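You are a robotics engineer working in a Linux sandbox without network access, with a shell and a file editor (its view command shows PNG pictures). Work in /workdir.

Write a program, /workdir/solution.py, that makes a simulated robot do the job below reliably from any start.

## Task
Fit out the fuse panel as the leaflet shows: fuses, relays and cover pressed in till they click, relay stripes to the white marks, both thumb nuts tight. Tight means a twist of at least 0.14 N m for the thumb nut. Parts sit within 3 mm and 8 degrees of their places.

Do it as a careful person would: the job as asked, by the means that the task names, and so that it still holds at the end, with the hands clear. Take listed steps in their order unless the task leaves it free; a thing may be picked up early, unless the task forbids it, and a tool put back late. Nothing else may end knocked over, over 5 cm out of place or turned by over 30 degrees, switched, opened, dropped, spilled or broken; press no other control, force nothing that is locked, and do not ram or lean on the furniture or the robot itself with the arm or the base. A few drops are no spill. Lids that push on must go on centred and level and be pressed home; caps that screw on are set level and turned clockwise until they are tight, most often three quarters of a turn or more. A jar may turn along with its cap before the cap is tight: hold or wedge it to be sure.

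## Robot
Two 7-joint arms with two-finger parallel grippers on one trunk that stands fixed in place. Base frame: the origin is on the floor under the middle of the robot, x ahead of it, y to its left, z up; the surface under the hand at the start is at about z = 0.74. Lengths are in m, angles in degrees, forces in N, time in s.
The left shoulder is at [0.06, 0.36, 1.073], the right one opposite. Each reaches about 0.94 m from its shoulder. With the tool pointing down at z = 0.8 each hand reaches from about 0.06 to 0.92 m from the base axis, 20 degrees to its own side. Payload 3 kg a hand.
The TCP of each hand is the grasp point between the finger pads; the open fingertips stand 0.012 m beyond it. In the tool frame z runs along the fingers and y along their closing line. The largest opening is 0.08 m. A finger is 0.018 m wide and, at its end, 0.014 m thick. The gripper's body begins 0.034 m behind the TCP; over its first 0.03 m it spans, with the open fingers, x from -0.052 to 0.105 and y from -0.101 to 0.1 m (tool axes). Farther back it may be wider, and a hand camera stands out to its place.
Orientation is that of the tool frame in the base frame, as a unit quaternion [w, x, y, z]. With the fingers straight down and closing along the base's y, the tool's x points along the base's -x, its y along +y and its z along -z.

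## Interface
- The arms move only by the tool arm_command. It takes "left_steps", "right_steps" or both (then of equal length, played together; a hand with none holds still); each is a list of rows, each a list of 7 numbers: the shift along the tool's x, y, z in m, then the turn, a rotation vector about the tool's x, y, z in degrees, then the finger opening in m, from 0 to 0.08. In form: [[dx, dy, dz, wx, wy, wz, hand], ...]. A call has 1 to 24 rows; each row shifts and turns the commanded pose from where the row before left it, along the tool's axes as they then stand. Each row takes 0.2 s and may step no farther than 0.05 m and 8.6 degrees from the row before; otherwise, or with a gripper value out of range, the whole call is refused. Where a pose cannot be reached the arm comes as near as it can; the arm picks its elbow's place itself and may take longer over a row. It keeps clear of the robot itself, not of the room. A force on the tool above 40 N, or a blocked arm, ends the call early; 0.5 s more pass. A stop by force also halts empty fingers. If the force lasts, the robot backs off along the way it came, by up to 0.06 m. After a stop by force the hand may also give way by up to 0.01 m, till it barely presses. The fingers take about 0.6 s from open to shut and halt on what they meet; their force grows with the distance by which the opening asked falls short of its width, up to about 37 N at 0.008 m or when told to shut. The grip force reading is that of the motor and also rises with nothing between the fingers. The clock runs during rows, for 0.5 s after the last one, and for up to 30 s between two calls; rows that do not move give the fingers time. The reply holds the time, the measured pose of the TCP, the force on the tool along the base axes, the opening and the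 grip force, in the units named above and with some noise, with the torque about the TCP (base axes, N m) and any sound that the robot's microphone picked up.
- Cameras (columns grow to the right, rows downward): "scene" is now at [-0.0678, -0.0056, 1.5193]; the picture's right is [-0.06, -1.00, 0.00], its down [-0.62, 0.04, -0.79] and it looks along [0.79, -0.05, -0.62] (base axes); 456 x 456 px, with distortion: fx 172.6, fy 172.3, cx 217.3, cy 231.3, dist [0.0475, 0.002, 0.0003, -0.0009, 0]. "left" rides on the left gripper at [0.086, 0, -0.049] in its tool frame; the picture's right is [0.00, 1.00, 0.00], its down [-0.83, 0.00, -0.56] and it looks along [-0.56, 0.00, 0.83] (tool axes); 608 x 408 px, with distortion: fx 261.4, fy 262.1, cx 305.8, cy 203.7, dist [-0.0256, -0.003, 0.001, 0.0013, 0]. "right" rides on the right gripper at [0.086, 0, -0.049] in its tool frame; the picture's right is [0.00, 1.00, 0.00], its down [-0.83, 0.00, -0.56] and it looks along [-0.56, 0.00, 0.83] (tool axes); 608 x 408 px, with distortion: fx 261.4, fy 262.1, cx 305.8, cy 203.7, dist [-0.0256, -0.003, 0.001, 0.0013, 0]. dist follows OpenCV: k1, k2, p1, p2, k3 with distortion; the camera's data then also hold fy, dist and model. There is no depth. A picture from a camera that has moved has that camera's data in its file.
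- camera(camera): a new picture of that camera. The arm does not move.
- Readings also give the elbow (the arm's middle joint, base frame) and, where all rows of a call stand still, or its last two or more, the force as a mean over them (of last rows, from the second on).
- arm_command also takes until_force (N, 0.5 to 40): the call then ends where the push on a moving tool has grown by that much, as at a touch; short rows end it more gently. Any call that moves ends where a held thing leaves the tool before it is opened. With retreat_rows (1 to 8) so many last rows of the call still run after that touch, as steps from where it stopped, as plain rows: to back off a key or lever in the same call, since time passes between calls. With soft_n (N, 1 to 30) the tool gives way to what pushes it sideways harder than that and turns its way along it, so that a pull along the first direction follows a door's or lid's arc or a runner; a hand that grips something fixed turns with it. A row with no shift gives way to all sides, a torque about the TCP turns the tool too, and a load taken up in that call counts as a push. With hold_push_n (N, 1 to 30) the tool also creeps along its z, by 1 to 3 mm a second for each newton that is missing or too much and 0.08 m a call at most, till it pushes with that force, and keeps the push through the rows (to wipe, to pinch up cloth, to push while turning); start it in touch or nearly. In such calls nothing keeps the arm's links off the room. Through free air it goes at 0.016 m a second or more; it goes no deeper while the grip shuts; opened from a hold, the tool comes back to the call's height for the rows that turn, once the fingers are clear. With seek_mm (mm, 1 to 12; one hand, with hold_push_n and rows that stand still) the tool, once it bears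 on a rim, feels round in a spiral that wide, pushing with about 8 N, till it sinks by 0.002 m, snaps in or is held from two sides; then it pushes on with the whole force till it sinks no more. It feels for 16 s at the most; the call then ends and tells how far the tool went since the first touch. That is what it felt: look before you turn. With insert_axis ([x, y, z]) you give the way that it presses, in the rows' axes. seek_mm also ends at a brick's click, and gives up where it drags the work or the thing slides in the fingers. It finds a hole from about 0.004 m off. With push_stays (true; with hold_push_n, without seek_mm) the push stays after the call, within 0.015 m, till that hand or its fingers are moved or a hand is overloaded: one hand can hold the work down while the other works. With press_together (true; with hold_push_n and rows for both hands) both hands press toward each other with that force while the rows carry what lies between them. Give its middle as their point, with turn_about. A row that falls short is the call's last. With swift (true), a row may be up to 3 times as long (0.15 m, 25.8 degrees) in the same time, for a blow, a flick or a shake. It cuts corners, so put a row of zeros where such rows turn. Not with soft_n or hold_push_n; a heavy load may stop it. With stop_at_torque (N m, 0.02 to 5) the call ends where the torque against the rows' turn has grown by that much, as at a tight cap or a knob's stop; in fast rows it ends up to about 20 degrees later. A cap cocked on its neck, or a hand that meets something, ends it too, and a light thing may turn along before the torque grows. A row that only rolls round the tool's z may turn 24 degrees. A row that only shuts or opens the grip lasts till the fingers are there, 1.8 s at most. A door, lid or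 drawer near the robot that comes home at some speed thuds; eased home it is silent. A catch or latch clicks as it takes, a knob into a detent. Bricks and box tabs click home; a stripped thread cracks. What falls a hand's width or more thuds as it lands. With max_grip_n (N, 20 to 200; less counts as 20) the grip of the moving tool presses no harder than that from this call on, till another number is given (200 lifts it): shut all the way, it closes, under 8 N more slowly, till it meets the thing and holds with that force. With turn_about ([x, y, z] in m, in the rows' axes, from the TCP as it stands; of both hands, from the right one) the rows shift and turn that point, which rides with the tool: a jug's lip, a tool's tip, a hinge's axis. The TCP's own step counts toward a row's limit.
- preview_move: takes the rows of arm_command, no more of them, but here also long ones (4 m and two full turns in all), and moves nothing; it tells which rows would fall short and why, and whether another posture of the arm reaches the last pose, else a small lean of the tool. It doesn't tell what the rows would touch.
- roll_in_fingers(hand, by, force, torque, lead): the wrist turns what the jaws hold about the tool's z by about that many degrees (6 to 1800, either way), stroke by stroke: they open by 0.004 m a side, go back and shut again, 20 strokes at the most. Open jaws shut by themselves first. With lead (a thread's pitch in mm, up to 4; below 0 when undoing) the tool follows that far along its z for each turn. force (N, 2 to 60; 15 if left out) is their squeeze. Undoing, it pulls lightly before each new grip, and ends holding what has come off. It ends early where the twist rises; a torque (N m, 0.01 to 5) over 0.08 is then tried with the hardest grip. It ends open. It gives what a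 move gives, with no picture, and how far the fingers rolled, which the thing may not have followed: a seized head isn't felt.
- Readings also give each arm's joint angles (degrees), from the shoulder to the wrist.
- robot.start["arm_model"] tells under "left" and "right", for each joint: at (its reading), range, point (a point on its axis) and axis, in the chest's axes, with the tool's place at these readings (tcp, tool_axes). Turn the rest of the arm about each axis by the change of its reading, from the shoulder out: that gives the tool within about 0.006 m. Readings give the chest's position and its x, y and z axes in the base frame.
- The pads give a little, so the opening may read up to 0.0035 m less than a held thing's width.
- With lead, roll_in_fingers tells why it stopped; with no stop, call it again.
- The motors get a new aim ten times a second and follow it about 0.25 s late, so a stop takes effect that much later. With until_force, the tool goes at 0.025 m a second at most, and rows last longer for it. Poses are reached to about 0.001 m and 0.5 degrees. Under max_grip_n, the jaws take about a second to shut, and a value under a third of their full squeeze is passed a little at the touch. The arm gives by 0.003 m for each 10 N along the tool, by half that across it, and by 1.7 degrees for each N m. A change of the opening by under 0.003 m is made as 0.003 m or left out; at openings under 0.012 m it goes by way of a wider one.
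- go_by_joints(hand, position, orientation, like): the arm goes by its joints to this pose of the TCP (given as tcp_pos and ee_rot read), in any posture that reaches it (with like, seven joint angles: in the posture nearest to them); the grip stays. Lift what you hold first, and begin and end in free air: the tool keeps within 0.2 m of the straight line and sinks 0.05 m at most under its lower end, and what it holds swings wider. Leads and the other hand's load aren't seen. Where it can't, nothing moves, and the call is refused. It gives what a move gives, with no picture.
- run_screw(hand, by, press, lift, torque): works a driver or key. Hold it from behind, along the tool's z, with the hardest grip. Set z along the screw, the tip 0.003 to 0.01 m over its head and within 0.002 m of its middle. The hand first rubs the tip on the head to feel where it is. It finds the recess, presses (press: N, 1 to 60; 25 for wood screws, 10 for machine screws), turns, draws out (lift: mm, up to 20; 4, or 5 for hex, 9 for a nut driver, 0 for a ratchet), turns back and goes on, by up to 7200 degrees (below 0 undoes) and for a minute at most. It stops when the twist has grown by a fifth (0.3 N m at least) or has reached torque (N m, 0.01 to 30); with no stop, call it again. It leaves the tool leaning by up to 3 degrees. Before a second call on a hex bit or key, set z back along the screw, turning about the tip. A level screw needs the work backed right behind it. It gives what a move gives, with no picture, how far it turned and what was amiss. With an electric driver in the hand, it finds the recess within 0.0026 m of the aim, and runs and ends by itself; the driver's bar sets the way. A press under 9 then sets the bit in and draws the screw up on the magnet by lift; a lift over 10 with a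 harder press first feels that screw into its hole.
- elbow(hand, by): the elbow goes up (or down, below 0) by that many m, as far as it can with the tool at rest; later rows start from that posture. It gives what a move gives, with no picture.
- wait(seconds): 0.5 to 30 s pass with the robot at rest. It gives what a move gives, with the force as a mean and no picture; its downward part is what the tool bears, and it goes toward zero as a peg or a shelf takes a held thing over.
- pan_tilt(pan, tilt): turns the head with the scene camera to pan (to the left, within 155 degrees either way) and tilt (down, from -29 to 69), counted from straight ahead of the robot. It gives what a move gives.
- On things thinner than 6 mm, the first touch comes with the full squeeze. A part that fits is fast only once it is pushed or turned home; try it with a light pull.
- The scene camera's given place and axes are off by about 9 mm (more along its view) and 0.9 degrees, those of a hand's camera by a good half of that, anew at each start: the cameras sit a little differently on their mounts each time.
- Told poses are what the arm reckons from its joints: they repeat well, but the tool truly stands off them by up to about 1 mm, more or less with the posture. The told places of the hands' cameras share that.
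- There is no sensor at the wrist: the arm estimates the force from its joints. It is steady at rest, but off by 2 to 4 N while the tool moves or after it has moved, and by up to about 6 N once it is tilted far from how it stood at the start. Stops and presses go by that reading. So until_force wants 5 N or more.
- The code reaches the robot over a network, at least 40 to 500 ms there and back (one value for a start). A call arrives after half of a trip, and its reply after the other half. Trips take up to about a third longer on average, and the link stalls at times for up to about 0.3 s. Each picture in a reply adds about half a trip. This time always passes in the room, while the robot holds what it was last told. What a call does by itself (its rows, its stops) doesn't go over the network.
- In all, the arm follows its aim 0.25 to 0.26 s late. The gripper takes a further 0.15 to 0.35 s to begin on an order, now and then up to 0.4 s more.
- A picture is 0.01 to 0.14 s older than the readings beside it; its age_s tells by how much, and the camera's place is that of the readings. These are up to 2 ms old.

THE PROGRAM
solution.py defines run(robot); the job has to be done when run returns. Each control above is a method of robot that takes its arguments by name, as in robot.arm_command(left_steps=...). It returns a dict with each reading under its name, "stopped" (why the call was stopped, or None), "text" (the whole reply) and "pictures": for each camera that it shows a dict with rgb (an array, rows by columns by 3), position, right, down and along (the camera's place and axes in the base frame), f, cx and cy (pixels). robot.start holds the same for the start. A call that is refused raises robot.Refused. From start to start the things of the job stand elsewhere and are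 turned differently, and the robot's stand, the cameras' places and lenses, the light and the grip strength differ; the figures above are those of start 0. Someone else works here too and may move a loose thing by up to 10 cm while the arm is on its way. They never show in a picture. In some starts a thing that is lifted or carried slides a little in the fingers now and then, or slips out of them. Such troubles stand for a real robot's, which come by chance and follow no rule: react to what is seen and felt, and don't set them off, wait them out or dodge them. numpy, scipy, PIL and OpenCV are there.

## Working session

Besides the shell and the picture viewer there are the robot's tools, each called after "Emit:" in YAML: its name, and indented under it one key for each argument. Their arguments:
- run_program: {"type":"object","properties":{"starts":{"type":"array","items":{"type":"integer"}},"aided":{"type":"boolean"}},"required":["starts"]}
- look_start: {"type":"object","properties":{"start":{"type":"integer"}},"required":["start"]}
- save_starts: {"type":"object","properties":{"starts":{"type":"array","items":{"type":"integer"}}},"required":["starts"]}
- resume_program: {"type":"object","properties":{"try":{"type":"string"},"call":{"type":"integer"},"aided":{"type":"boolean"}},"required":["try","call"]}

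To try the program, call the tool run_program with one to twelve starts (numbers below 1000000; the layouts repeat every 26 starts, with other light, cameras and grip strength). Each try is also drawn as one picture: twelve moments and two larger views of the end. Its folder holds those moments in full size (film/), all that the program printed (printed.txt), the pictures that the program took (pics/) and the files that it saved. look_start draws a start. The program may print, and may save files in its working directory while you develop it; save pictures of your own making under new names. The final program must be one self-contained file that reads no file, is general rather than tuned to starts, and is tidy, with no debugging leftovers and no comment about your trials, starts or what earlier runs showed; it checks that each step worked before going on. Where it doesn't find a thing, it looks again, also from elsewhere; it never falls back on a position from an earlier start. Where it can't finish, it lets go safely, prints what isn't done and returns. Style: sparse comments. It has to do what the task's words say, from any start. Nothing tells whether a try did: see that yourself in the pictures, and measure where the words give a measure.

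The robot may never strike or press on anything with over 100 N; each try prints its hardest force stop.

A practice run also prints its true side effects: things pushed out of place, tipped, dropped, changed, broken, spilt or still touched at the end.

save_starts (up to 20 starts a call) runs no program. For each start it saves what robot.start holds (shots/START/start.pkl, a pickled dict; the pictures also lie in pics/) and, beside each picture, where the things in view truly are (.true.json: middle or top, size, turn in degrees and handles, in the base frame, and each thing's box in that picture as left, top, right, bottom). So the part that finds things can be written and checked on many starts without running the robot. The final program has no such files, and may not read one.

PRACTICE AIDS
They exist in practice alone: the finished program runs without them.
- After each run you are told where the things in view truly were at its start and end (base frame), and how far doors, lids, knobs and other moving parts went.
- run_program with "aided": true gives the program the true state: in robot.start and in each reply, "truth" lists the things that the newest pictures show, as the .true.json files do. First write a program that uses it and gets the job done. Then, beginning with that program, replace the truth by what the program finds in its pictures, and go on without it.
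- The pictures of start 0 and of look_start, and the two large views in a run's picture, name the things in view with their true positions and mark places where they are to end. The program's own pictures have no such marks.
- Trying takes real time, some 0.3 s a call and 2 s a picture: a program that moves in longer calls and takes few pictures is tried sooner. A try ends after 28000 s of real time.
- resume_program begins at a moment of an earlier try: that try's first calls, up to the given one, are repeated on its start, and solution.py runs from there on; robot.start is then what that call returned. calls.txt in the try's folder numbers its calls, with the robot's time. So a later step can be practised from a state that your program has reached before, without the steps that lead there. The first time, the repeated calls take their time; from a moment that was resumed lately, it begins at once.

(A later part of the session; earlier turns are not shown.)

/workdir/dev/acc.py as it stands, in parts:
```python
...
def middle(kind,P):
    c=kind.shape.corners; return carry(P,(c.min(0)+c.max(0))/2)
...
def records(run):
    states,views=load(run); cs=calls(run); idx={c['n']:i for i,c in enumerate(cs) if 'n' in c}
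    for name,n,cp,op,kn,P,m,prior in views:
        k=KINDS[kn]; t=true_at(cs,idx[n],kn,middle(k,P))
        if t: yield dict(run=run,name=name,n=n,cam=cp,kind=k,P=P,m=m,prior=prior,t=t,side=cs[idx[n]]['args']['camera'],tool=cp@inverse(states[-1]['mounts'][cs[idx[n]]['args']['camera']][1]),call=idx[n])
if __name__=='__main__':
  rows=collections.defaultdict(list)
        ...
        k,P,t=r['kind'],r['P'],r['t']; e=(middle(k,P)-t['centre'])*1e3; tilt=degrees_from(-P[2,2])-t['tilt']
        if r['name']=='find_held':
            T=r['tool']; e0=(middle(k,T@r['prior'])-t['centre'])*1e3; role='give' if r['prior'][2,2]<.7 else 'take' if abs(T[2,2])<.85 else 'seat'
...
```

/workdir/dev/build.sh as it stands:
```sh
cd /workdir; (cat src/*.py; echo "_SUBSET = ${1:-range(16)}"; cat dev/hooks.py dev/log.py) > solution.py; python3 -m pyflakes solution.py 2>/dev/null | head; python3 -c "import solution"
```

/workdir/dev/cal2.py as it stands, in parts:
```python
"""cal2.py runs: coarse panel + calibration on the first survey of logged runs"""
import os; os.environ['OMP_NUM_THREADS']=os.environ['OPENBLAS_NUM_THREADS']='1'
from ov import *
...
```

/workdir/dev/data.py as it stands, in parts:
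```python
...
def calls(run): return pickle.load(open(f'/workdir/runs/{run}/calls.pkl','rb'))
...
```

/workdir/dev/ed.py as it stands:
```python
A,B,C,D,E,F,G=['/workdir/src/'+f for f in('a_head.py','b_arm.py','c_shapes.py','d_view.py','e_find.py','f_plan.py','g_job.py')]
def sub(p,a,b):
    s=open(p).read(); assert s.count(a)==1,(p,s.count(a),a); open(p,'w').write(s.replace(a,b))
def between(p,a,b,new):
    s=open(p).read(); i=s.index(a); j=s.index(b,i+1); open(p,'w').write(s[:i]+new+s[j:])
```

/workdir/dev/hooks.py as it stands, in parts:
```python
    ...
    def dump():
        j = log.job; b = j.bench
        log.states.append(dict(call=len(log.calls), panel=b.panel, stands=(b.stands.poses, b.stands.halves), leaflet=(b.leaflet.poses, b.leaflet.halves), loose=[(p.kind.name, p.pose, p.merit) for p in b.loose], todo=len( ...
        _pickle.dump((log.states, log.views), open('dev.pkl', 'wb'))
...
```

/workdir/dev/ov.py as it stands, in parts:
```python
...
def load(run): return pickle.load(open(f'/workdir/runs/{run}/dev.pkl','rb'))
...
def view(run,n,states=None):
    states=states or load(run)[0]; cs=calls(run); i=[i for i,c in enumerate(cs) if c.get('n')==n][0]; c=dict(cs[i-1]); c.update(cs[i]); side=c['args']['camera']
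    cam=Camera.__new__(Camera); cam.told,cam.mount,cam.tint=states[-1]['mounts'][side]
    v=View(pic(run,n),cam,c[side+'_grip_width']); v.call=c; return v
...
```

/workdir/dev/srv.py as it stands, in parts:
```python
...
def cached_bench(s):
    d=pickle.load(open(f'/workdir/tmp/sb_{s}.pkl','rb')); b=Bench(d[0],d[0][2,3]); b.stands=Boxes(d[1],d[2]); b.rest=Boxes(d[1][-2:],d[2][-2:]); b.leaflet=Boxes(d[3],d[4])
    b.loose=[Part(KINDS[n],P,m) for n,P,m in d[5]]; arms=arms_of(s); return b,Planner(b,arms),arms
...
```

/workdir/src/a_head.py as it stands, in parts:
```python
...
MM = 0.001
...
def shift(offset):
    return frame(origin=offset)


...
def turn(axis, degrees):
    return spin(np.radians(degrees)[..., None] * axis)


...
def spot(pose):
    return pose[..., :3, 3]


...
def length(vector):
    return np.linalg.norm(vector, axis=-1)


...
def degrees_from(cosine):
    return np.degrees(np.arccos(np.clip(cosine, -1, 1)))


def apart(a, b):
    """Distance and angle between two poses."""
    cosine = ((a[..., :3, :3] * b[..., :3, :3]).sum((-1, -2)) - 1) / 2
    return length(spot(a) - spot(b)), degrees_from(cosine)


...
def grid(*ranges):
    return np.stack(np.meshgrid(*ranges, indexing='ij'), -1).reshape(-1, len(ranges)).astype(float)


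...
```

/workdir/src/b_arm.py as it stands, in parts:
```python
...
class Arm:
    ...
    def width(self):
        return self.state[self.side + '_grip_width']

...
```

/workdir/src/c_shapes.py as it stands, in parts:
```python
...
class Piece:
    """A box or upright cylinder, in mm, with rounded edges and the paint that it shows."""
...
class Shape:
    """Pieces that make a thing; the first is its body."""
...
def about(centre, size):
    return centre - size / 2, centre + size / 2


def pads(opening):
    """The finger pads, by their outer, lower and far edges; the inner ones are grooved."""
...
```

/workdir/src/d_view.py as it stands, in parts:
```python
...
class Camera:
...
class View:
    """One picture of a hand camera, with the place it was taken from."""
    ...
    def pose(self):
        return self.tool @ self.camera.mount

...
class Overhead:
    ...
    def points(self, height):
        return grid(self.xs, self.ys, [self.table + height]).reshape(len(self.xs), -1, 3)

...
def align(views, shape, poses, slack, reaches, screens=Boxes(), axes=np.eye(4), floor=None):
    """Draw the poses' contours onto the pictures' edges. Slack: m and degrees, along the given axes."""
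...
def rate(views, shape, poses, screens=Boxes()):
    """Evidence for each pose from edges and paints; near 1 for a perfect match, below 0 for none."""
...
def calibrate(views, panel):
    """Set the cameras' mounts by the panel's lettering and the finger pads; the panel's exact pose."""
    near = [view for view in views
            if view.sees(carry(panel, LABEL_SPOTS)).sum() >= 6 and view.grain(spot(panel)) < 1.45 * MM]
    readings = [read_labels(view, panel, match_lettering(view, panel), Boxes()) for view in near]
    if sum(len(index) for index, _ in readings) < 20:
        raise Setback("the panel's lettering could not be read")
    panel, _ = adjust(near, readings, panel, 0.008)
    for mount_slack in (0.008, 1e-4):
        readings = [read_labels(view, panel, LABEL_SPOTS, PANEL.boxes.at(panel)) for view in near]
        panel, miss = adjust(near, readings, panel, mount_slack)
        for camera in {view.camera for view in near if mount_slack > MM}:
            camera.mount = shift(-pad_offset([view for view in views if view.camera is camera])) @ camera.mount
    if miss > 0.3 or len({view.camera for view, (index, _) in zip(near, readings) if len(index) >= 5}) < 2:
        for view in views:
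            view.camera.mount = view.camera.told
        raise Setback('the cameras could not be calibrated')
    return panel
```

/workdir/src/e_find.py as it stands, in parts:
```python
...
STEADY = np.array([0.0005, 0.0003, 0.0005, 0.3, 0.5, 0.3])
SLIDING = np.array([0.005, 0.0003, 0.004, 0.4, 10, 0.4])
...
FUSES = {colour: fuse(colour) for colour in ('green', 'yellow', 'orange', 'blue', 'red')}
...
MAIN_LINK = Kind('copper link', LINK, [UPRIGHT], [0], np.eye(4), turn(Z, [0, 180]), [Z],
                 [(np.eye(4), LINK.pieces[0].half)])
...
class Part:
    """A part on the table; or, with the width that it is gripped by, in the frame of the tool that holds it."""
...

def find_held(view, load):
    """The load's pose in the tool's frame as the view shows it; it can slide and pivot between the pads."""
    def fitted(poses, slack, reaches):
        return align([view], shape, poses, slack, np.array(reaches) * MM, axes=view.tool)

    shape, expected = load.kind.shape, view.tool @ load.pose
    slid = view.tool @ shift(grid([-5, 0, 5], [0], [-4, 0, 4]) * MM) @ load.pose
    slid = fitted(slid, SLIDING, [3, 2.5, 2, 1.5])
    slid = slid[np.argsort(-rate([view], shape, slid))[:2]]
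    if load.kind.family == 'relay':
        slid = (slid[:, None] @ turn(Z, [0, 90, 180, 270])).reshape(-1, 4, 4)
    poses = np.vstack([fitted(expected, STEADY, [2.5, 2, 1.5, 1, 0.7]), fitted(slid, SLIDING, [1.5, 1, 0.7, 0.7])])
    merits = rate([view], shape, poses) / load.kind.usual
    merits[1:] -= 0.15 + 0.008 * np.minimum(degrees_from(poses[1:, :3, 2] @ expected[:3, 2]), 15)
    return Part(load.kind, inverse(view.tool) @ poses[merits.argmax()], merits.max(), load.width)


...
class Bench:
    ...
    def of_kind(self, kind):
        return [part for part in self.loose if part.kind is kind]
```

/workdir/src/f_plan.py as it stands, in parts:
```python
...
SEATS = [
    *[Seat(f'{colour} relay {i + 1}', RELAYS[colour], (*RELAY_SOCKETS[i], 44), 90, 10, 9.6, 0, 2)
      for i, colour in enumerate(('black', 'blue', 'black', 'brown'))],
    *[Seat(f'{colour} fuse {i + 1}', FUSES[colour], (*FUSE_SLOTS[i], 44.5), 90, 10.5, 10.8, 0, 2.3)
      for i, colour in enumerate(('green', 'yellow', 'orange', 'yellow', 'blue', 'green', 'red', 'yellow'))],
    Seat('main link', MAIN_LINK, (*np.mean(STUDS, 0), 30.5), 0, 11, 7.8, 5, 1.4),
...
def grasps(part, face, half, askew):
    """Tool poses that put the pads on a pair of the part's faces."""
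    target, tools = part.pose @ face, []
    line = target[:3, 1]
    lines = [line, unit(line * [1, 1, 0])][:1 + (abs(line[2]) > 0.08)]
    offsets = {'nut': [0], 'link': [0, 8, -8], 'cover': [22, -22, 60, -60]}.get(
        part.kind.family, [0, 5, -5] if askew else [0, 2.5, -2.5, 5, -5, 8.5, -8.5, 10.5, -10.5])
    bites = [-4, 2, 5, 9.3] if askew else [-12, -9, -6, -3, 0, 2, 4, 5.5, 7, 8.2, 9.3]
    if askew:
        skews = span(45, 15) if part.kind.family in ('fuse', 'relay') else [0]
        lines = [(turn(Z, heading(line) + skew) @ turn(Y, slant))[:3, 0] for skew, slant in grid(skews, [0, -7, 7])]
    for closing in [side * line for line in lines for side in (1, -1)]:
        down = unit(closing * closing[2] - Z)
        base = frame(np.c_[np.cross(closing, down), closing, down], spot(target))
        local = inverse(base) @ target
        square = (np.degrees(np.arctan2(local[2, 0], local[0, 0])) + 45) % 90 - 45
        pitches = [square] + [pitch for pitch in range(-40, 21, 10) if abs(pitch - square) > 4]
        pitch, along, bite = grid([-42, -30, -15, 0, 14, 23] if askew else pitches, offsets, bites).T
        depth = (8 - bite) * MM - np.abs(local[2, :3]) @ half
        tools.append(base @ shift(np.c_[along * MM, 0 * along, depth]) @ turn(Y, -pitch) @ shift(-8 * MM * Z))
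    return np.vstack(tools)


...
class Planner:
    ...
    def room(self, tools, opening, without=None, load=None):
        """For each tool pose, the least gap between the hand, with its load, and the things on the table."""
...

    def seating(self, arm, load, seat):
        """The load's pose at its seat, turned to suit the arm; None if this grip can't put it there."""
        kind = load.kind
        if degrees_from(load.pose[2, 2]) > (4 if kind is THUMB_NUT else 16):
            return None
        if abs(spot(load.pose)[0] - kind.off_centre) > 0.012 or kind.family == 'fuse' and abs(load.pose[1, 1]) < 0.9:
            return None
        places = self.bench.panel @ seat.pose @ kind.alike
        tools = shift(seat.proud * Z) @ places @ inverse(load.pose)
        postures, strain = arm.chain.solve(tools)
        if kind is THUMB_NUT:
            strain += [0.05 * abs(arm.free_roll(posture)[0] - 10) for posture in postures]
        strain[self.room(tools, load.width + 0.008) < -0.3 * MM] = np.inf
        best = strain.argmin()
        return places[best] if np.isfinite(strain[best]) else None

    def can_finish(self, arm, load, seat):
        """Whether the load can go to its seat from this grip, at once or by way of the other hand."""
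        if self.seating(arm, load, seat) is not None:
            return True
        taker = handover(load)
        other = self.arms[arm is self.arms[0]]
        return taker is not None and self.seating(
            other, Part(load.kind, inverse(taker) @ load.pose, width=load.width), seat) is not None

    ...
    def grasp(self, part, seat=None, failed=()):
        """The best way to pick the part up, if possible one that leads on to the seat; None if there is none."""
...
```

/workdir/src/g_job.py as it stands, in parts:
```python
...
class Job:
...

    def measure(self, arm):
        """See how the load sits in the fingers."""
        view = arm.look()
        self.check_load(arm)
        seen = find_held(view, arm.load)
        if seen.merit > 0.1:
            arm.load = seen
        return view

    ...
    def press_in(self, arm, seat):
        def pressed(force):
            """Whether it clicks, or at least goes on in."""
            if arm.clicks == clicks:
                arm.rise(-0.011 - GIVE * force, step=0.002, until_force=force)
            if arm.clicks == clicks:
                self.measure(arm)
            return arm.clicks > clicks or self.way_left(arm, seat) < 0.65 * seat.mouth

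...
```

View /workdir/tmp/o.png

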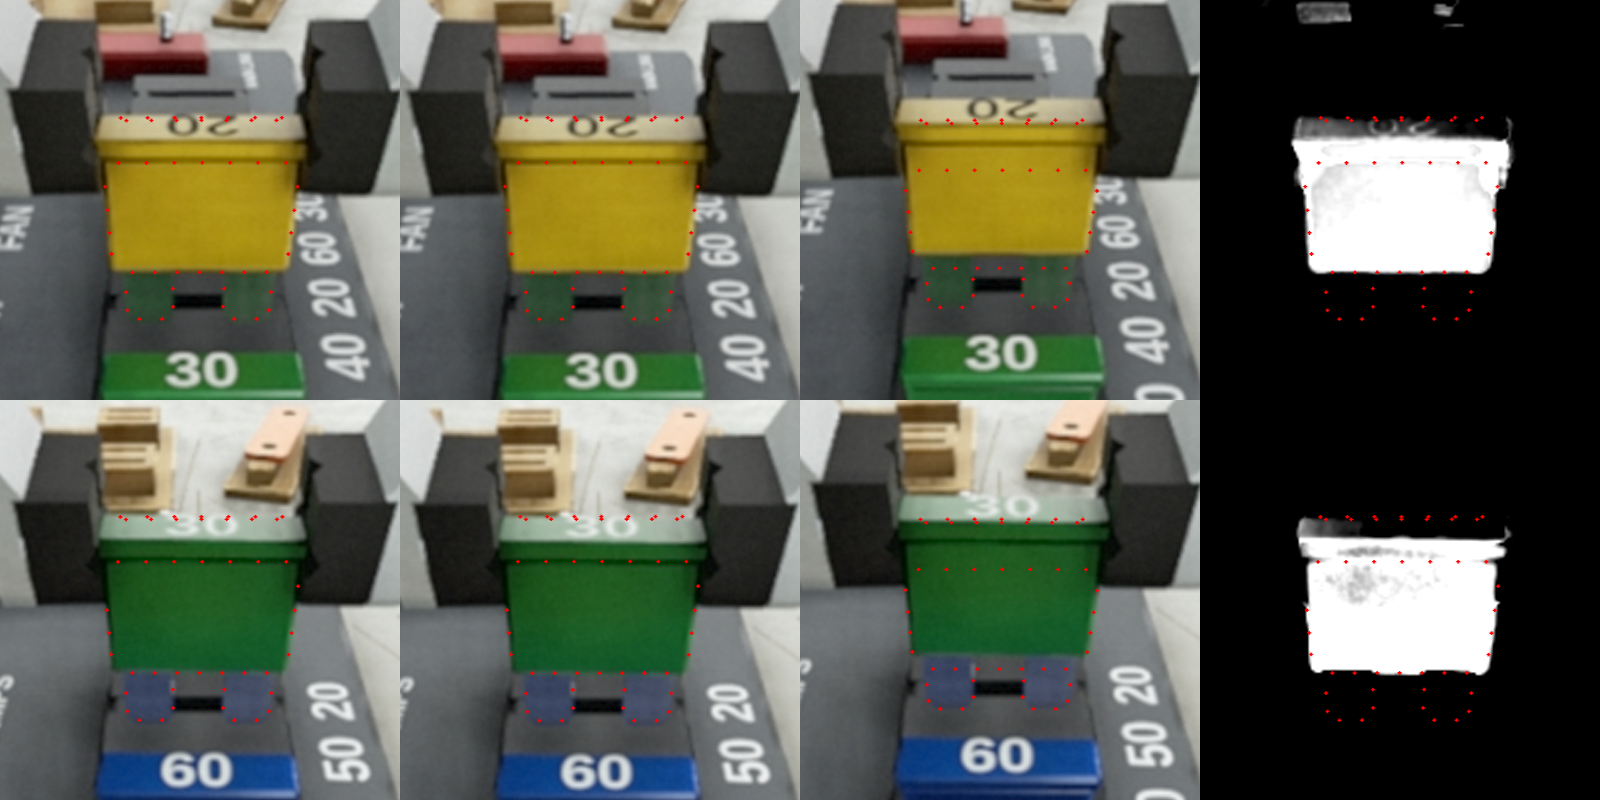

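```bash
cd /workdir/dev; cat > h2.py <<'EOF'
"""h2.py: steady vs slid candidates of find_held against truth -> tmp/h2.pkl"""
import os; os.environ['OMP_NUM_THREADS']=os.environ['OPENBLAS_NUM_THREADS']='1'
from acc import *
import glob
cv2.setNumThreads(1)
def cands(view,load):
    def fitted(poses, slack, reaches): return align([view], shape, poses, slack, np.array(reaches) * MM, axes=view.tool)
    shape, expected = load.kind.shape, view.tool @ load.pose
    slid = view.tool @ shift(grid([-5, 0, 5], [0], [-4, 0, 4]) * MM) @ load.pose
    slid = fitted(slid, SLIDING, [3, 2.5, 2, 1.5]); slid = slid[np.argsort(-rate([view], shape, slid))[:2]]
    if load.kind.family == 'relay': slid = (slid[:, None] @ turn(Z, [0, 90, 180, 270])).reshape(-1, 4, 4)
    poses = np.vstack([fitted(expected, STEADY, [2.5, 2, 1.5, 1, 0.7]), fitted(slid, SLIDING, [1.5, 1, 0.7, 0.7])])
    return poses, rate([view], shape, poses) / load.kind.usual
def one(run):
    out=[]; st=load(run)[0]; cs=calls(run)
    for r in records(run):
        if r['name']!='find_held': continue
        c=dict(cs[r['call']-1]); c.update(cs[r['call']]); side=r['side']
        cam=Camera.__new__(Camera); cam.told,cam.mount,cam.tint=st[-1]['mounts'][side]
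        v=View(pic(run,r['n']),cam,c[side+'_grip_width']); k=r['kind']; t=r['t']
        poses,m=cands(v,Part(k,r['prior']))
        e=[np.hypot(length(middle(k,P)-t['centre'])*1e3,.3*(degrees_from(-P[2,2])-t['tilt'])) for P in poses]
        d,a=apart(poses,poses[0]); ang=degrees_from(poses[:,:3,2]@poses[0,:3,2])
        out.append(dict(run=run,n=r['n'],kind=k.name,m=m,e=np.array(e),d=d*1e3,ang=ang,seat=abs(v.tool[2,2])>.9))
    return out
if __name__=='__main__':
    import multiprocessing as mp
    runs=sys.argv[1:] or [os.path.basename(os.path.dirname(f)) for f in sorted(glob.glob('/workdir/runs/0[12]*/calls.pkl')) if os.path.exists(f.replace('calls','dev')) and '015' not in f]
    with mp.Pool(2) as p: R=sum(p.map(one,runs,1),[])
    pickle.dump(R,open('/workdir/tmp/h2.pkl','wb')); print(len(R))
EOF
time python3 h2.py; cat > h3.py <<'EOF'
import pickle,numpy as np
R=pickle.load(open('/workdir/tmp/h2.pkl','rb'))
rows=[]
for r in R:
    i=1+np.argmax(r['m'][1:]-.008*np.minimum(r['ang'][1:],15)); gain=r['m'][i]-r['m'][0]
    if gain>.1 or r['e'][0]>3: rows.append((gain,f"{r['run'][1:3]}/{r['run'][9:]} {r['n']} {r['kind']} {'S' if r['seat'] else 'h'} m{r['m'][0]:.2f}>{r['m'][i]:.2f} e{r['e'][0]:.1f}>{r['e'][i]:.1f} d{r['d'][i]:.1f} a{r['ang'][i]:.0f}"+(' WORSE' if r['e'][i]>r['e'][0]+.7 else ' better' if r['e'][i]<r['e'][0]-.7 else '')))
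for g,s in sorted(rows): print(f'{g:.2f}',s)
EOF
python3 h3.py
```

```text
586
-0.04 16/0 79 green fuse S m1.15>1.11 e3.4>3.4 d1.7 a2
-0.00 19/18 133 fuse cover S m0.47>0.46 e6.4>6.4 d0.0 a0
-0.00 19/22 22 black relay S m0.69>0.68 e3.4>1.6 d2.1 a1 better
0.00 19/25 115 yellow fuse S m0.88>0.88 e4.7>4.5 d0.3 a1
0.01 16/3 34 blue relay S m0.95>0.96 e3.6>3.0 d0.6 a1
0.01 19/18 132 fuse cover S m0.45>0.46 e5.9>5.9 d0.1 a0
0.01 19/21 87 blue fuse S m1.07>1.08 e3.6>3.6 d0.3 a0
0.01 19/22 65 orange fuse S m1.03>1.04 e3.5>3.0 d1.3 a1
0.02 19/21 84 blue fuse S m1.08>1.10 e3.3>3.2 d0.1 a0
0.02 19/21 85 blue fuse S m1.06>1.08 e3.3>3.3 d0.3 a0
0.03 19/21 86 blue fuse S m1.08>1.10 e3.4>3.5 d0.5 a0
0.03 19/21 83 blue fuse S m1.08>1.11 e3.2>3.2 d0.1 a0
0.03 16/0 57 black relay h m0.35>0.38 e4.4>2.5 d2.1 a1 better
0.03 19/18 131 fuse cover S m0.42>0.46 e6.0>7.1 d1.1 a0 WORSE
0.04 21/17 55 green fuse S m0.77>0.81 e3.0>4.5 d2.2 a6 WORSE
0.04 16/0 125 blue fuse h m0.98>1.02 e3.1>1.6 d1.9 a1 better
0.04 19/25 137 fuse cover S m0.40>0.45 e10.6>2.5 d9.1 a0 better
0.04 19/18 23 black relay S m0.57>0.62 e3.3>1.0 d2.9 a0 better
0.05 19/25 139 fuse cover S m0.31>0.36 e10.5>2.3 d9.0 a0 better
0.08 16/3 21 blue relay h m0.75>0.83 e3.1>2.1 d1.0 a2 better
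0.08 19/25 67 yellow fuse h m0.70>0.78 e3.1>0.5 d3.0 a2 better
0.09 16/0 31 black relay h m0.42>0.51 e3.8>2.2 d1.7 a2 better
0.10 19/25 140 fuse cover S m0.41>0.51 e10.4>2.0 d9.0 a0 better
0.10 19/25 40 blue relay S m1.02>1.13 e2.6>2.6 d1.5 a2
0.10 21/18 50 brown relay S m0.98>1.08 e0.7>2.1 d1.9 a1 WORSE
0.10 21/18 48 brown relay h m0.60>0.70 e1.6>4.4 d2.3 a8 WORSE
0.10 19/18 119 thumb nut S m0.51>0.61 e2.2>1.1 d2.3 a4 better
0.10 19/20 58 orange fuse h m0.87>0.97 e1.2>1.5 d2.1 a1
0.10 19/20 51 yellow fuse h m0.74>0.84 e2.6>1.0 d3.2 a1 better
0.10 19/17 28 black relay S m0.50>0.60 e1.1>0.8 d1.0 a1
0.10 16/0 33 black relay S m0.76>0.86 e1.6>1.0 d0.9 a3
0.10 19/21 27 blue relay S m1.12>1.23 e1.5>2.4 d1.8 a1 WORSE
0.10 19/24 64 orange fuse h m1.00>1.10 e1.6>1.7 d0.6 a4
0.10 19/20 40 brown relay h m0.97>1.07 e0.5>1.2 d0.7 a2 WORSE
0.10 21/14 68 orange fuse h m0.86>0.96 e1.9>1.3 d2.3 a2
0.10 19/20 107 thumb nut S m0.64>0.74 e1.3>3.3 d1.5 a6 WORSE
0.10 21/17 46 brown relay h m1.15>1.25 e1.8>0.6 d1.7 a0 better
0.11 19/17 26 black relay h m1.10>1.20 e2.5>1.3 d1.5 a0 better
0.11 21/17 32 blue relay S m1.03>1.13 e1.0>2.1 d2.3 a1 WORSE
0.11 19/18 39 black relay h m0.71>0.82 e0.9>2.3 d2.2 a0 WORSE
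0.11 16/3 22 blue relay h m1.39>1.50 e1.9>1.3 d2.0 a1
0.11 19/24 96 red fuse h m1.11>1.22 e1.3>1.7 d0.4 a5
0.11 16/3 24 blue relay S m1.08>1.19 e2.4>1.6 d1.9 a1 better
0.11 21/17 37 black relay h m0.95>1.06 e2.2>0.5 d2.0 a1 better
0.11 19/24 85 green fuse h m1.13>1.24 e1.7>1.4 d0.9 a4
0.11 19/22 42 brown relay h m0.84>0.95 e1.9>2.3 d1.9 a0
0.11 16/3 33 blue relay h m1.23>1.34 e1.0>2.2 d1.2 a0 WORSE
0.11 19/19 55 yellow fuse h m1.06>1.17 e0.7>2.4 d2.3 a5 WORSE
0.11 19/25 39 blue relay h m1.18>1.30 e1.7>1.0 d1.0 a1
0.11 21/14 70 orange fuse S m0.96>1.08 e1.2>1.0 d0.7 a4
0.11 21/18 68 orange fuse S m0.78>0.89 e1.7>2.5 d2.1 a4 WORSE
0.11 21/14 69 orange fuse h m0.90>1.01 e1.7>0.7 d0.9 a4 better
0.11 19/25 62 green fuse h m0.92>1.03 e1.2>1.7 d1.0 a4
0.11 19/24 79 blue fuse h m1.12>1.24 e2.8>2.1 d1.4 a5 better
0.11 19/19 71 yellow fuse h m0.69>0.81 e1.3>1.6 d0.5 a4
0.11 16/0 47 blue relay S m1.16>1.27 e2.7>1.4 d1.5 a1 better
0.11 21/17 128 thumb nut S m0.66>0.77 e1.4>5.1 d3.6 a6 WORSE
0.11 21/17 132 thumb nut S m0.61>0.72 e2.9>5.3 d2.4 a5 WORSE
0.12 19/21 81 blue fuse h m1.16>1.27 e1.0>1.2 d0.9 a5
0.12 19/25 98 green fuse h m0.87>0.99 e1.3>1.4 d1.5 a5
0.12 19/18 111 yellow fuse S m0.70>0.82 e1.3>4.0 d3.7 a6 WORSE
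0.12 19/20 71 blue fuse h m0.87>0.98 e1.2>2.2 d1.5 a6 WORSE
0.12 19/25 75 orange fuse S m0.75>0.87 e0.7>2.6 d2.5 a3 WORSE
0.12 19/25 63 green fuse S m1.03>1.15 e1.0>2.5 d2.3 a7 WORSE
0.12 16/0 76 green fuse h m0.83>0.95 e1.5>1.9 d0.9 a3
0.12 16/0 51 blue relay h m0.81>0.93 e3.5>1.5 d2.0 a2 better
0.12 21/17 56 green fuse S m0.72>0.84 e3.8>5.7 d1.1 a10 WORSE
0.12 19/20 111 thumb nut S m0.57>0.69 e0.7>5.0 d4.2 a7 WORSE
0.12 19/24 28 blue relay h m1.57>1.69 e2.7>1.5 d1.1 a1 better
0.12 16/0 15 black relay h m0.48>0.60 e0.6>0.4 d0.2 a3
0.12 16/0 114 orange fuse h m0.86>0.98 e1.5>2.0 d1.8 a9
0.12 19/18 110 yellow fuse h m0.97>1.09 e1.3>4.0 d3.9 a6 WORSE
0.12 19/25 19 black relay h m0.87>0.99 e1.6>1.1 d1.7 a1
0.12 19/20 45 green fuse h m0.84>0.96 e3.3>0.8 d3.0 a2 better
0.12 21/14 55 yellow fuse h m1.11>1.24 e1.4>1.3 d1.2 a5
0.12 19/18 63 orange fuse h m0.91>1.03 e1.7>1.4 d1.0 a5
0.12 19/18 75 blue fuse h m0.92>1.04 e1.6>2.2 d1.4 a7
0.13 19/25 74 orange fuse h m0.86>0.98 e1.9>1.4 d1.4 a4
0.13 19/22 71 yellow fuse h m0.79>0.92 e1.3>1.5 d0.6 a4
0.13 19/20 25 blue relay h m1.46>1.59 e2.0>1.2 d1.2 a1 better
0.13 21/14 140 thumb nut S m0.63>0.76 e1.2>2.9 d1.1 a5 WORSE
0.13 19/18 79 blue fuse S m0.75>0.87 e1.8>1.9 d2.1 a5
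0.13 21/14 117 yellow fuse h m1.07>1.20 e1.2>1.2 d1.2 a5
0.13 19/22 21 black relay h m0.88>1.01 e1.0>2.5 d2.0 a0 WORSE
0.13 19/17 33 blue relay h m1.43>1.56 e1.8>0.5 d1.7 a0 better
0.13 19/25 144 fuse cover S m0.27>0.40 e1.3>5.7 d5.0 a0 WORSE
0.14 16/0 133 green fuse S m0.79>0.92 e1.7>2.9 d0.4 a10 WORSE
0.14 16/3 42 black relay h m1.01>1.14 e1.7>0.8 d1.9 a0 better
0.14 16/3 61 green fuse h m1.27>1.40 e2.3>1.4 d2.7 a5 better
0.14 16/0 78 green fuse S m0.99>1.12 e1.4>4.1 d3.7 a11 WORSE
0.14 19/25 56 brown relay h m0.94>1.08 e1.2>0.9 d1.6 a3
0.14 21/14 63 yellow fuse h m0.57>0.70 e1.8>1.6 d3.0 a2
0.14 21/14 76 yellow fuse S m0.99>1.13 e1.9>1.1 d1.7 a4 better
0.14 21/18 60 yellow fuse h m0.64>0.78 e1.8>2.6 d3.8 a1 WORSE
0.14 19/24 71 yellow fuse S m1.01>1.15 e1.2>1.7 d0.9 a6
0.14 19/25 21 black relay S m0.62>0.76 e2.2>2.5 d1.4 a2
0.14 19/25 89 blue fuse h m0.85>0.99 e1.3>1.3 d0.9 a4
0.14 21/18 38 black relay h m0.61>0.76 e0.9>2.8 d2.5 a1 WORSE
0.14 19/22 33 black relay h m0.79>0.94 e1.5>1.6 d2.1 a2
0.14 21/17 54 green fuse S m1.03>1.18 e1.7>3.4 d2.3 a6 WORSE
0.15 19/24 53 green fuse S m1.29>1.43 e1.7>1.4 d0.9 a4
0.15 19/18 126 thumb nut S m0.57>0.72 e1.0>2.2 d1.6 a6 WORSE
0.15 21/18 16 black relay h m0.61>0.76 e0.5>2.4 d2.1 a1 WORSE
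0.15 19/21 50 yellow fuse h m0.61>0.76 e1.7>1.8 d1.7 a4
0.15 21/17 75 yellow fuse h m0.71>0.85 e1.1>2.2 d1.5 a6 WORSE
0.15 21/17 67 orange fuse h m0.76>0.91 e1.6>2.4 d1.2 a7 WORSE
0.15 21/18 94 red fuse h m0.92>1.06 e1.4>1.8 d1.2 a6
0.15 19/25 83 yellow fuse h m0.63>0.77 e0.9>1.2 d0.8 a4
0.15 19/18 44 brown relay h m0.43>0.57 e1.5>2.4 d2.3 a1 WORSE
0.15 18/15 23 thumb nut S m0.43>0.58 e1.2>5.6 d6.3 a6 WORSE
0.15 16/0 126 blue fuse h m1.09>1.23 e0.8>1.5 d0.6 a4 WORSE
0.15 19/20 52 yellow fuse h m0.89>1.04 e1.7>1.7 d0.5 a5
0.15 19/25 138 fuse cover S m0.33>0.48 e10.7>2.2 d9.0 a0 better
0.15 21/18 72 yellow fuse h m0.71>0.86 e1.7>2.8 d3.8 a1 WORSE
0.15 21/14 27 blue relay S m0.79>0.94 e1.4>2.4 d2.5 a2 WORSE
0.15 21/18 67 orange fuse h m0.83>0.98 e2.6>2.2 d1.2 a5
0.15 19/18 101 red fuse h m0.92>1.07 e1.4>2.0 d0.4 a7
0.15 21/17 53 green fuse h m0.84>0.99 e1.6>2.4 d1.4 a7 WORSE
0.15 16/3 26 blue relay S m1.05>1.21 e2.1>1.3 d2.2 a1 better
0.15 19/25 99 green fuse S m0.88>1.04 e1.5>0.8 d1.8 a3
0.16 19/23 34 blue relay h m0.74>0.90 e1.0>2.7 d2.7 a5 WORSE
0.16 16/0 41 blue relay h m1.44>1.60 e1.0>2.4 d1.9 a1 WORSE
0.16 19/21 55 orange fuse h m0.83>0.99 e3.5>1.2 d3.8 a1 better
0.16 19/25 135 fuse cover S m0.25>0.41 e12.0>3.1 d9.7 a2 better
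0.16 21/17 69 orange fuse S m0.66>0.82 e3.6>2.7 d5.0 a10 better
0.16 21/18 103 yellow fuse h m0.39>0.55 e3.2>2.0 d1.8 a4 better
0.16 21/17 89 blue fuse h m0.84>1.01 e1.4>2.9 d2.0 a8 WORSE
0.16 19/21 51 yellow fuse S m1.08>1.25 e1.6>1.0 d1.0 a3
0.16 21/18 88 green fuse h m-0.09>0.08 e0.9>3.3 d3.9 a6 WORSE
0.17 19/18 31 blue relay h m0.40>0.57 e1.6>3.0 d2.8 a1 WORSE
0.17 19/21 57 orange fuse S m0.89>1.06 e1.7>1.7 d2.9 a3
0.17 21/18 122 thumb nut S m0.49>0.67 e1.8>3.5 d4.0 a8 WORSE
0.17 19/19 56 yellow fuse S m0.67>0.85 e1.1>5.2 d3.6 a14 WORSE
0.17 19/19 44 green fuse S m0.90>1.07 e1.4>3.2 d2.9 a9 WORSE
0.17 16/0 46 blue relay S m1.13>1.30 e3.1>1.7 d1.7 a1 better
0.17 16/0 32 black relay h m0.86>1.04 e1.5>1.3 d1.1 a1
0.17 16/0 119 yellow fuse h m0.65>0.82 e5.5>2.2 d2.9 a6 better
0.17 21/18 27 blue relay h m0.34>0.51 e1.0>2.8 d3.2 a1 WORSE
0.17 19/18 22 black relay h m0.64>0.82 e0.7>2.7 d2.7 a1 WORSE
0.17 19/24 70 yellow fuse h m1.05>1.22 e1.6>1.9 d0.6 a5
0.17 21/17 30 blue relay h m1.39>1.56 e2.1>0.6 d1.8 a1 better
0.18 19/22 48 green fuse h m0.88>1.06 e1.1>1.3 d1.5 a5
0.18 19/22 66 orange fuse S m0.83>1.01 e2.4>1.7 d0.9 a4
0.18 16/0 43 blue relay S m1.13>1.31 e4.1>2.6 d1.9 a1 better
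0.18 21/17 61 yellow fuse h m0.62>0.80 e1.7>2.5 d0.8 a7 WORSE
0.18 16/0 149 yellow fuse S m0.74>0.93 e1.9>2.2 d1.2 a6
0.18 19/18 69 yellow fuse h m0.41>0.60 e1.6>1.8 d1.7 a3
0.18 19/19 19 black relay h m0.80>0.98 e1.1>2.9 d2.5 a1 WORSE
0.18 21/17 119 yellow fuse h m0.58>0.76 e1.2>1.9 d0.8 a7
0.18 19/18 51 green fuse h m-0.15>0.04 e1.4>3.1 d2.5 a5 WORSE
0.19 19/20 64 yellow fuse h m1.13>1.32 e1.8>1.4 d1.3 a5
0.19 19/25 123 thumb nut S m0.52>0.71 e1.2>6.1 d4.3 a9 WORSE
0.19 19/21 45 green fuse S m0.89>1.08 e1.2>1.7 d0.3 a5
0.19 19/22 78 blue fuse S m0.83>1.03 e3.5>4.2 d2.7 a11 WORSE
0.20 21/17 68 orange fuse S m0.86>1.06 e2.1>3.4 d2.7 a5 WORSE
0.20 16/0 138 red fuse h m1.04>1.24 e0.8>1.2 d1.1 a4
0.20 19/25 107 red fuse h m0.83>1.03 e0.8>1.3 d1.4 a5
0.20 19/18 57 yellow fuse h m0.48>0.68 e2.1>2.2 d0.6 a6
0.20 18/15 19 thumb nut S m0.60>0.80 e0.8>2.8 d1.2 a7 WORSE
0.20 20/17 29 green fuse h m0.87>1.07 e1.9>2.8 d1.9 a7 WORSE
0.20 19/19 36 brown relay h m0.54>0.74 e1.9>1.6 d0.5 a1
0.20 16/0 103 yellow fuse S m0.81>1.01 e2.3>1.8 d2.3 a3
0.20 21/17 120 yellow fuse S m1.12>1.32 e1.9>3.2 d1.5 a9 WORSE
0.20 19/20 46 green fuse h m0.78>0.98 e2.4>2.6 d0.9 a8
0.21 21/17 22 black relay h m0.97>1.18 e2.3>1.2 d2.6 a0 better
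0.21 19/22 63 orange fuse h m0.96>1.17 e1.3>1.6 d1.8 a5
0.22 16/3 68 yellow fuse h m0.78>0.99 e2.4>2.3 d0.9 a9
0.22 21/18 104 yellow fuse S m0.83>1.05 e1.9>2.1 d2.9 a4
0.22 20/17 46 green fuse h m0.87>1.09 e1.7>2.9 d1.8 a7 WORSE
0.22 21/14 56 yellow fuse S m0.60>0.82 e1.5>2.7 d2.6 a6 WORSE
0.22 19/25 131 fuse cover S m0.27>0.49 e2.6>7.2 d4.8 a0 WORSE
0.22 16/0 52 blue relay h m1.23>1.46 e1.6>0.5 d1.5 a0 better
0.23 21/17 114 red fuse S m0.67>0.90 e1.3>4.3 d3.7 a10 WORSE
0.23 19/20 81 green fuse S m0.71>0.94 e1.6>4.4 d3.7 a10 WORSE
0.23 19/22 64 orange fuse S m0.81>1.04 e3.0>3.4 d2.7 a10
0.24 19/21 67 yellow fuse h m0.67>0.91 e2.2>1.7 d2.3 a3
0.24 16/0 44 blue relay S m1.09>1.32 e3.3>1.9 d1.5 a3 better
0.24 19/22 77 blue fuse h m1.05>1.28 e2.1>2.7 d3.6 a5
0.24 16/3 63 green fuse S m1.15>1.39 e3.4>1.5 d2.8 a9 better
0.24 19/21 102 red fuse h m0.96>1.20 e1.4>1.4 d1.0 a4
0.24 21/14 98 green fuse S m0.55>0.79 e1.3>4.8 d2.9 a12 WORSE
0.24 19/18 40 black relay S m0.30>0.55 e3.5>1.3 d3.3 a2 better
0.26 19/21 92 green fuse h m1.00>1.26 e1.1>1.4 d0.7 a4
0.26 21/14 92 green fuse S m0.67>0.93 e6.5>3.4 d5.3 a14 better
0.26 21/14 119 yellow fuse S m0.32>0.58 e3.1>7.1 d6.7 a10 WORSE
0.26 19/18 52 green fuse S m0.66>0.92 e1.6>2.6 d2.0 a6 WORSE
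0.26 21/18 28 blue relay S m0.67>0.93 e3.7>1.8 d4.4 a1 better
0.27 19/25 55 brown relay h m-0.09>0.18 e3.0>0.8 d3.4 a2 better
0.27 21/14 118 yellow fuse S m0.53>0.81 e1.4>2.1 d2.8 a5
0.27 21/14 91 green fuse S m0.60>0.88 e1.6>3.2 d3.2 a6 WORSE
0.28 19/21 82 blue fuse S m0.78>1.06 e1.0>2.6 d2.8 a6 WORSE
0.28 19/18 32 blue relay S m0.63>0.91 e3.0>1.5 d4.0 a1 better
0.28 16/3 48 brown relay h m1.13>1.42 e2.5>0.8 d2.7 a1 better
0.28 19/25 57 brown relay S m1.01>1.29 e0.8>1.4 d2.1 a4
0.29 16/0 102 yellow fuse h m0.96>1.25 e2.3>3.0 d1.0 a6
0.29 19/22 54 yellow fuse h m0.62>0.92 e0.9>1.4 d1.3 a6
0.29 19/23 19 black relay h m0.74>1.04 e2.0>2.1 d1.9 a2
0.30 19/25 114 yellow fuse S m0.51>0.80 e2.3>4.6 d2.6 a7 WORSE
0.32 16/0 120 yellow fuse h m0.84>1.16 e2.1>1.3 d1.2 a8 better
0.32 19/25 68 yellow fuse h m0.46>0.78 e2.0>1.6 d2.4 a5
0.33 21/14 58 yellow fuse S m0.95>1.28 e8.9>2.0 d3.4 a33 better
0.34 16/0 70 brown relay S m0.76>1.10 e4.3>2.2 d1.3 a6 better
0.34 16/0 67 brown relay h m0.26>0.61 e2.7>2.7 d4.2 a4
0.35 19/22 26 blue relay h m0.37>0.72 e2.2>1.0 d1.8 a3 better
0.36 16/0 132 green fuse h m1.08>1.44 e1.4>2.0 d0.9 a6
0.42 19/18 109 yellow fuse h m0.35>0.77 e3.4>1.6 d3.0 a4 better
0.49 19/18 130 fuse cover S m-0.00>0.49 e0.8>6.4 d6.0 a0 WORSE
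0.49 16/0 113 orange fuse h m0.36>0.85 e5.2>1.8 d5.0 a11 better
0.50 19/25 136 fuse cover S m-0.00>0.50 e10.1>10.3 d1.7 a6
0.59 21/18 62 yellow fuse S m0.36>0.95 e3.7>2.0 d2.6 a1 better
0.62 21/14 20 black relay S m0.16>0.77 e3.3>1.0 d3.5 a2 better
0.65 21/17 106 green fuse h m0.11>0.76 e4.2>2.8 d3.9 a2 better
0.65 20/2 49 green fuse h m0.12>0.77 e2.9>0.9 d3.5 a1 better
0.68 21/17 70 orange fuse S m0.13>0.81 e8.1>2.0 d9.3 a9 better
0.79 19/17 16 black relay h m-0.05>0.73 e12.8>1.6 d12.5 a5 better
0.83 19/17 15 black relay h m-0.54>0.29 e14.2>11.2 d4.2 a8 better
0.86 21/14 44 green fuse h m0.24>1.10 e3.5>1.3 d2.1 a10 better
0.86 21/14 57 yellow fuse S m0.21>1.07 e8.7>3.8 d7.9 a9 better
0.92 20/17 30 green fuse S m0.42>1.34 e5.0>3.1 d3.2 a8 better
real	0m17.108s
user	0m28.785s
sys	0m1.515s
```

```bash
cd /workdir/dev; cat > h4.py <<'EOF'
from h2 import *
import multiprocessing as mp
def mk(colour,v):
    lip=colour if v in(0,2) else None
    top=-11 if v<2 else -8.5
    s=Shape(Piece((-4,4),(-14,14),(top,11),colour,1.4),Piece((-4.5,4.5),(-14.5,14.5),(-11,-8),lip,.9),*[Piece((-.5,.5),about(y,8),(11,22.8)) for y in(8.4,-8.4)])
    z=s.points[:,2]
    if v<2: s.size*=np.choose(s.owner,[1,.5*(z<-9.2*MM),2,2])
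    elif v<4: s.size*=np.choose(s.owner,[1*(z>-7*MM),1*(z<-9.2*MM),2,2])
    else: s.size*=np.choose(s.owner,[1*(z>-7*MM),.7,2,2])
    s.areas[s.face_owner==1]*=.3
    return s
runs=[os.path.basename(os.path.dirname(f)) for f in sorted(glob.glob('/workdir/runs/0[12]*/calls.pkl')) if os.path.exists(f.replace('calls','dev')) and '015' not in f]
def job(v):
    for k in FUSES.values(): k.shape=mk(k.shape.paints[0],v)
    R=[r for run in runs for r in one(run) if 'fuse' in r['kind'] and 'cover' not in r['kind']]
    out=[]
    for seat in(0,1):
        Q=[r for r in R if r['seat']==seat]; I=[1+np.argmax(r['m'][1:]) for r in Q]
        e0=np.array([r['e'][0] for r in Q]); e1=np.array([r['e'][i] for r,i in zip(Q,I)]); g=np.array([r['m'][i]-r['m'][0] for r,i in zip(Q,I)]); a=np.array([r['ang'][i] for r,i in zip(Q,I)])
        ok=e0<2.2
        out.append(f"v{v} seat{seat} n{len(Q)} e0 {e0.mean():.2f} e1 {e1.mean():.2f} p95 {np.percentile(e1,95):.1f} | good prior: gain p50/95/max {np.percentile(g[ok],[50,95,100]).round(2)} ang {a[ok].mean():.1f} | bad(>4) gains {np.sort(g[e0>4]).round(2)} m {np.median([r['m'][0] for r in Q]):.2f}")
    return '\n'.join(out)
with mp.Pool(2) as p:
    for r in p.imap(job,range(5)): print(r)
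EOF
python3 h4.py
```

```text
v0 seat0 n186 e0 1.76 e1 1.72 p95 3.1 | good prior: gain p50/95/max [0.07 0.22 0.36] ang 3.1 | bad(>4) gains [0.17 0.49 0.65] m 0.85
v0 seat1 n150 e0 1.84 e1 2.10 p95 4.4 | good prior: gain p50/95/max [0.05 0.23 0.28] ang 3.7 | bad(>4) gains [0.01 0.26 0.33 0.68 0.86 0.92] m 0.99
v1 seat0 n186 e0 1.75 e1 1.76 p95 3.1 | good prior: gain p50/95/max [0.08 0.22 0.37] ang 3.1 | bad(>4) gains [0.17 0.46 0.6 ] m 0.84
v1 seat1 n150 e0 1.84 e1 1.99 p95 4.4 | good prior: gain p50/95/max [0.06 0.18 0.33] ang 3.5 | bad(>4) gains [0.01 0.12 0.27 0.71 0.83 0.85] m 0.94
v2 seat0 n186 e0 1.75 e1 1.77 p95 3.2 | good prior: gain p50/95/max [0.09 0.21 0.34] ang 3.0 | bad(>4) gains [0.16 0.43 0.7 ] m 0.89
v2 seat1 n150 e0 1.85 e1 1.70 p95 3.4 | good prior: gain p50/95/max [0.04 0.15 0.25] ang 3.0 | bad(>4) gains [0.13 0.26 0.46 0.59 0.61 0.7  0.86] m 0.95
v3 seat0 n186 e0 1.75 e1 1.76 p95 3.0 | good prior: gain p50/95/max [0.09 0.22 0.34] ang 3.1 | bad(>4) gains [0.18 0.38] m 0.90
v3 seat1 n150 e0 1.85 e1 1.89 p95 4.1 | good prior: gain p50/95/max [0.05 0.17 0.29] ang 3.4 | bad(>4) gains [0.23 0.26 0.31 0.47 0.6  0.71 0.77] m 0.90
v4 seat0 n186 e0 1.75 e1 1.69 p95 3.2 | good prior: gain p50/95/max [0.08 0.19 0.26] ang 2.6 | bad(>4) gains [0.17 0.34 0.63] m 0.88
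v4 seat1 n150 e0 1.85 e1 1.78 p95 4.1 | good prior: gain p50/95/max [0.05 0.16 0.29] ang 2.9 | bad(>4) gains [0.31 0.39 0.49 0.51 0.68 0.73 0.73] m 0.93
```

```bash
cd /workdir/dev; cat > /tmp/e5.py <<'EOF'
from ed import *
sub(E,'''def find_held(view, load):
    """The load's pose in the tool's frame as the view shows it; it can slide and pivot between the pads."""''','''def find_held(view, load, trust):
    """The load's pose in the tool's frame; it counts as having slid if that fits the view better by the trust."""''')
sub(E,"merits[1:] -= 0.15 + 0.008","merits[1:] -= trust + 0.008")
sub(G,"    def measure(self, arm):","    def measure(self, arm, trust=0.25):")
sub(G,"find_held(view, arm.load)","find_held(view, arm.load, trust)")
sub(G,"""            if arm.clicks == clicks:
                self.measure(arm)""","""            if arm.clicks == clicks:
                self.measure(arm, trust=0.12)""")
sub(F,"    def seating(self, arm, load, seat):","    def seating(self, arm, load, seat, margin=-1.5 * MM):")
sub(F,"        strain[self.room(tools, load.width + 0.008) < -0.3 * MM] = np.inf","        strain[np.minimum(self.room(tools, load.width), self.room(tools, load.width + 0.008)) < margin] = np.inf")
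sub(F,"        if self.seating(arm, load, seat) is not None:","        if self.seating(arm, load, seat, -0.3 * MM) is not None:")
sub(D,'''    if miss > 0.3 or len({view.camera for view, (index, _) in zip(near, readings) if len(index) >= 5}) < 2:''','''    if miss > 0.15 or len({view.camera for view, (index, _) in zip(near, readings) if len(index) >= 10}) < 2:''')
EOF
PYTHONPATH=. python3 /tmp/e5.py; cd ..; sh dev/build.sh; cd dev; python3 srv.py 0 1 2 12 14 19 22 23; cat > t13.py <<'EOF'
from srv import *
for s in (0,1,2,12,14,19,22,23):
    b,pl,arms=cached_bench(s); p=b.of_kind(MAIN_LINK)[0]; b.fitted=[Part(t.kind,b.panel@t.pose) for t in SEATS[:12]]; b.loose=[p]
    g=pl.grasp(p,SEATS[12]); print(s,round(g.score,1),np.round(spot(g.load.pose)*1e3,1),np.round(g.load.pose[:3,2],2),pl.can_finish(g.arm,g.load,SEATS[12]))
EOF
python3 t13.py
```

```text
0: n16 28s 
1: n16 29s 
2: n16 30s yellow fuse [760  57 744] m0.75 d4.0
12: n16 29s 
14: n16 30s 
19: n16 31s 
22: n16 32s green fuse [694 173 763] m0.51 d0.9
23: n16 29s 
0 2.2 [0.  0.  9.6] [0. 0. 1.] True
1 2.2 [-0.   0.   5.4] [0. 0. 1.] True
2 2.3 [0.  0.  9.6] [-0.  0.  1.] True
12 1.9 [-0.   0.   9.6] [-0. -0.  1.] True
14 2.4 [-0.   0.   9.6] [-0.  0.  1.] True
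19 2.4 [-0.   0.   9.6] [0. 0. 1.] True
22 2.3 [0.  0.  9.6] [-0.  0.  1.] True
23 2.3 [0.  0.  5.4] [0. 0. 1.] True
```

```bash
cd /workdir/dev; cat > /tmp/e6.py <<'EOF'
from ed import *
sub(F,"    if askew:\n        skews","    if part.kind is MAIN_LINK:\n        bites = [5.5, 9.3]\n    if askew:\n        skews")
EOF
PYTHONPATH=. python3 /tmp/e6.py; python3 t13.py; cd ..; sh dev/build.sh
```

```text
0 2.2 [-0.   0.   6.9] [0. 0. 1.] True
1 2.2 [-0.   0.   6.9] [0. 0. 1.] True
2 2.3 [-0.   0.   6.9] [-0.  0.  1.] True
12 1.9 [0.  0.  6.9] [-0. -0.  1.] True
14 2.4 [0.  0.  6.9] [-0.  0.  1.] True
19 2.4 [0.  0.  6.9] [0. 0. 1.] True
22 2.3 [-0.   0.   6.9] [-0.  0.  1.] True
23 2.3 [0.  0.  6.9] [0. 0. 1.] True
```

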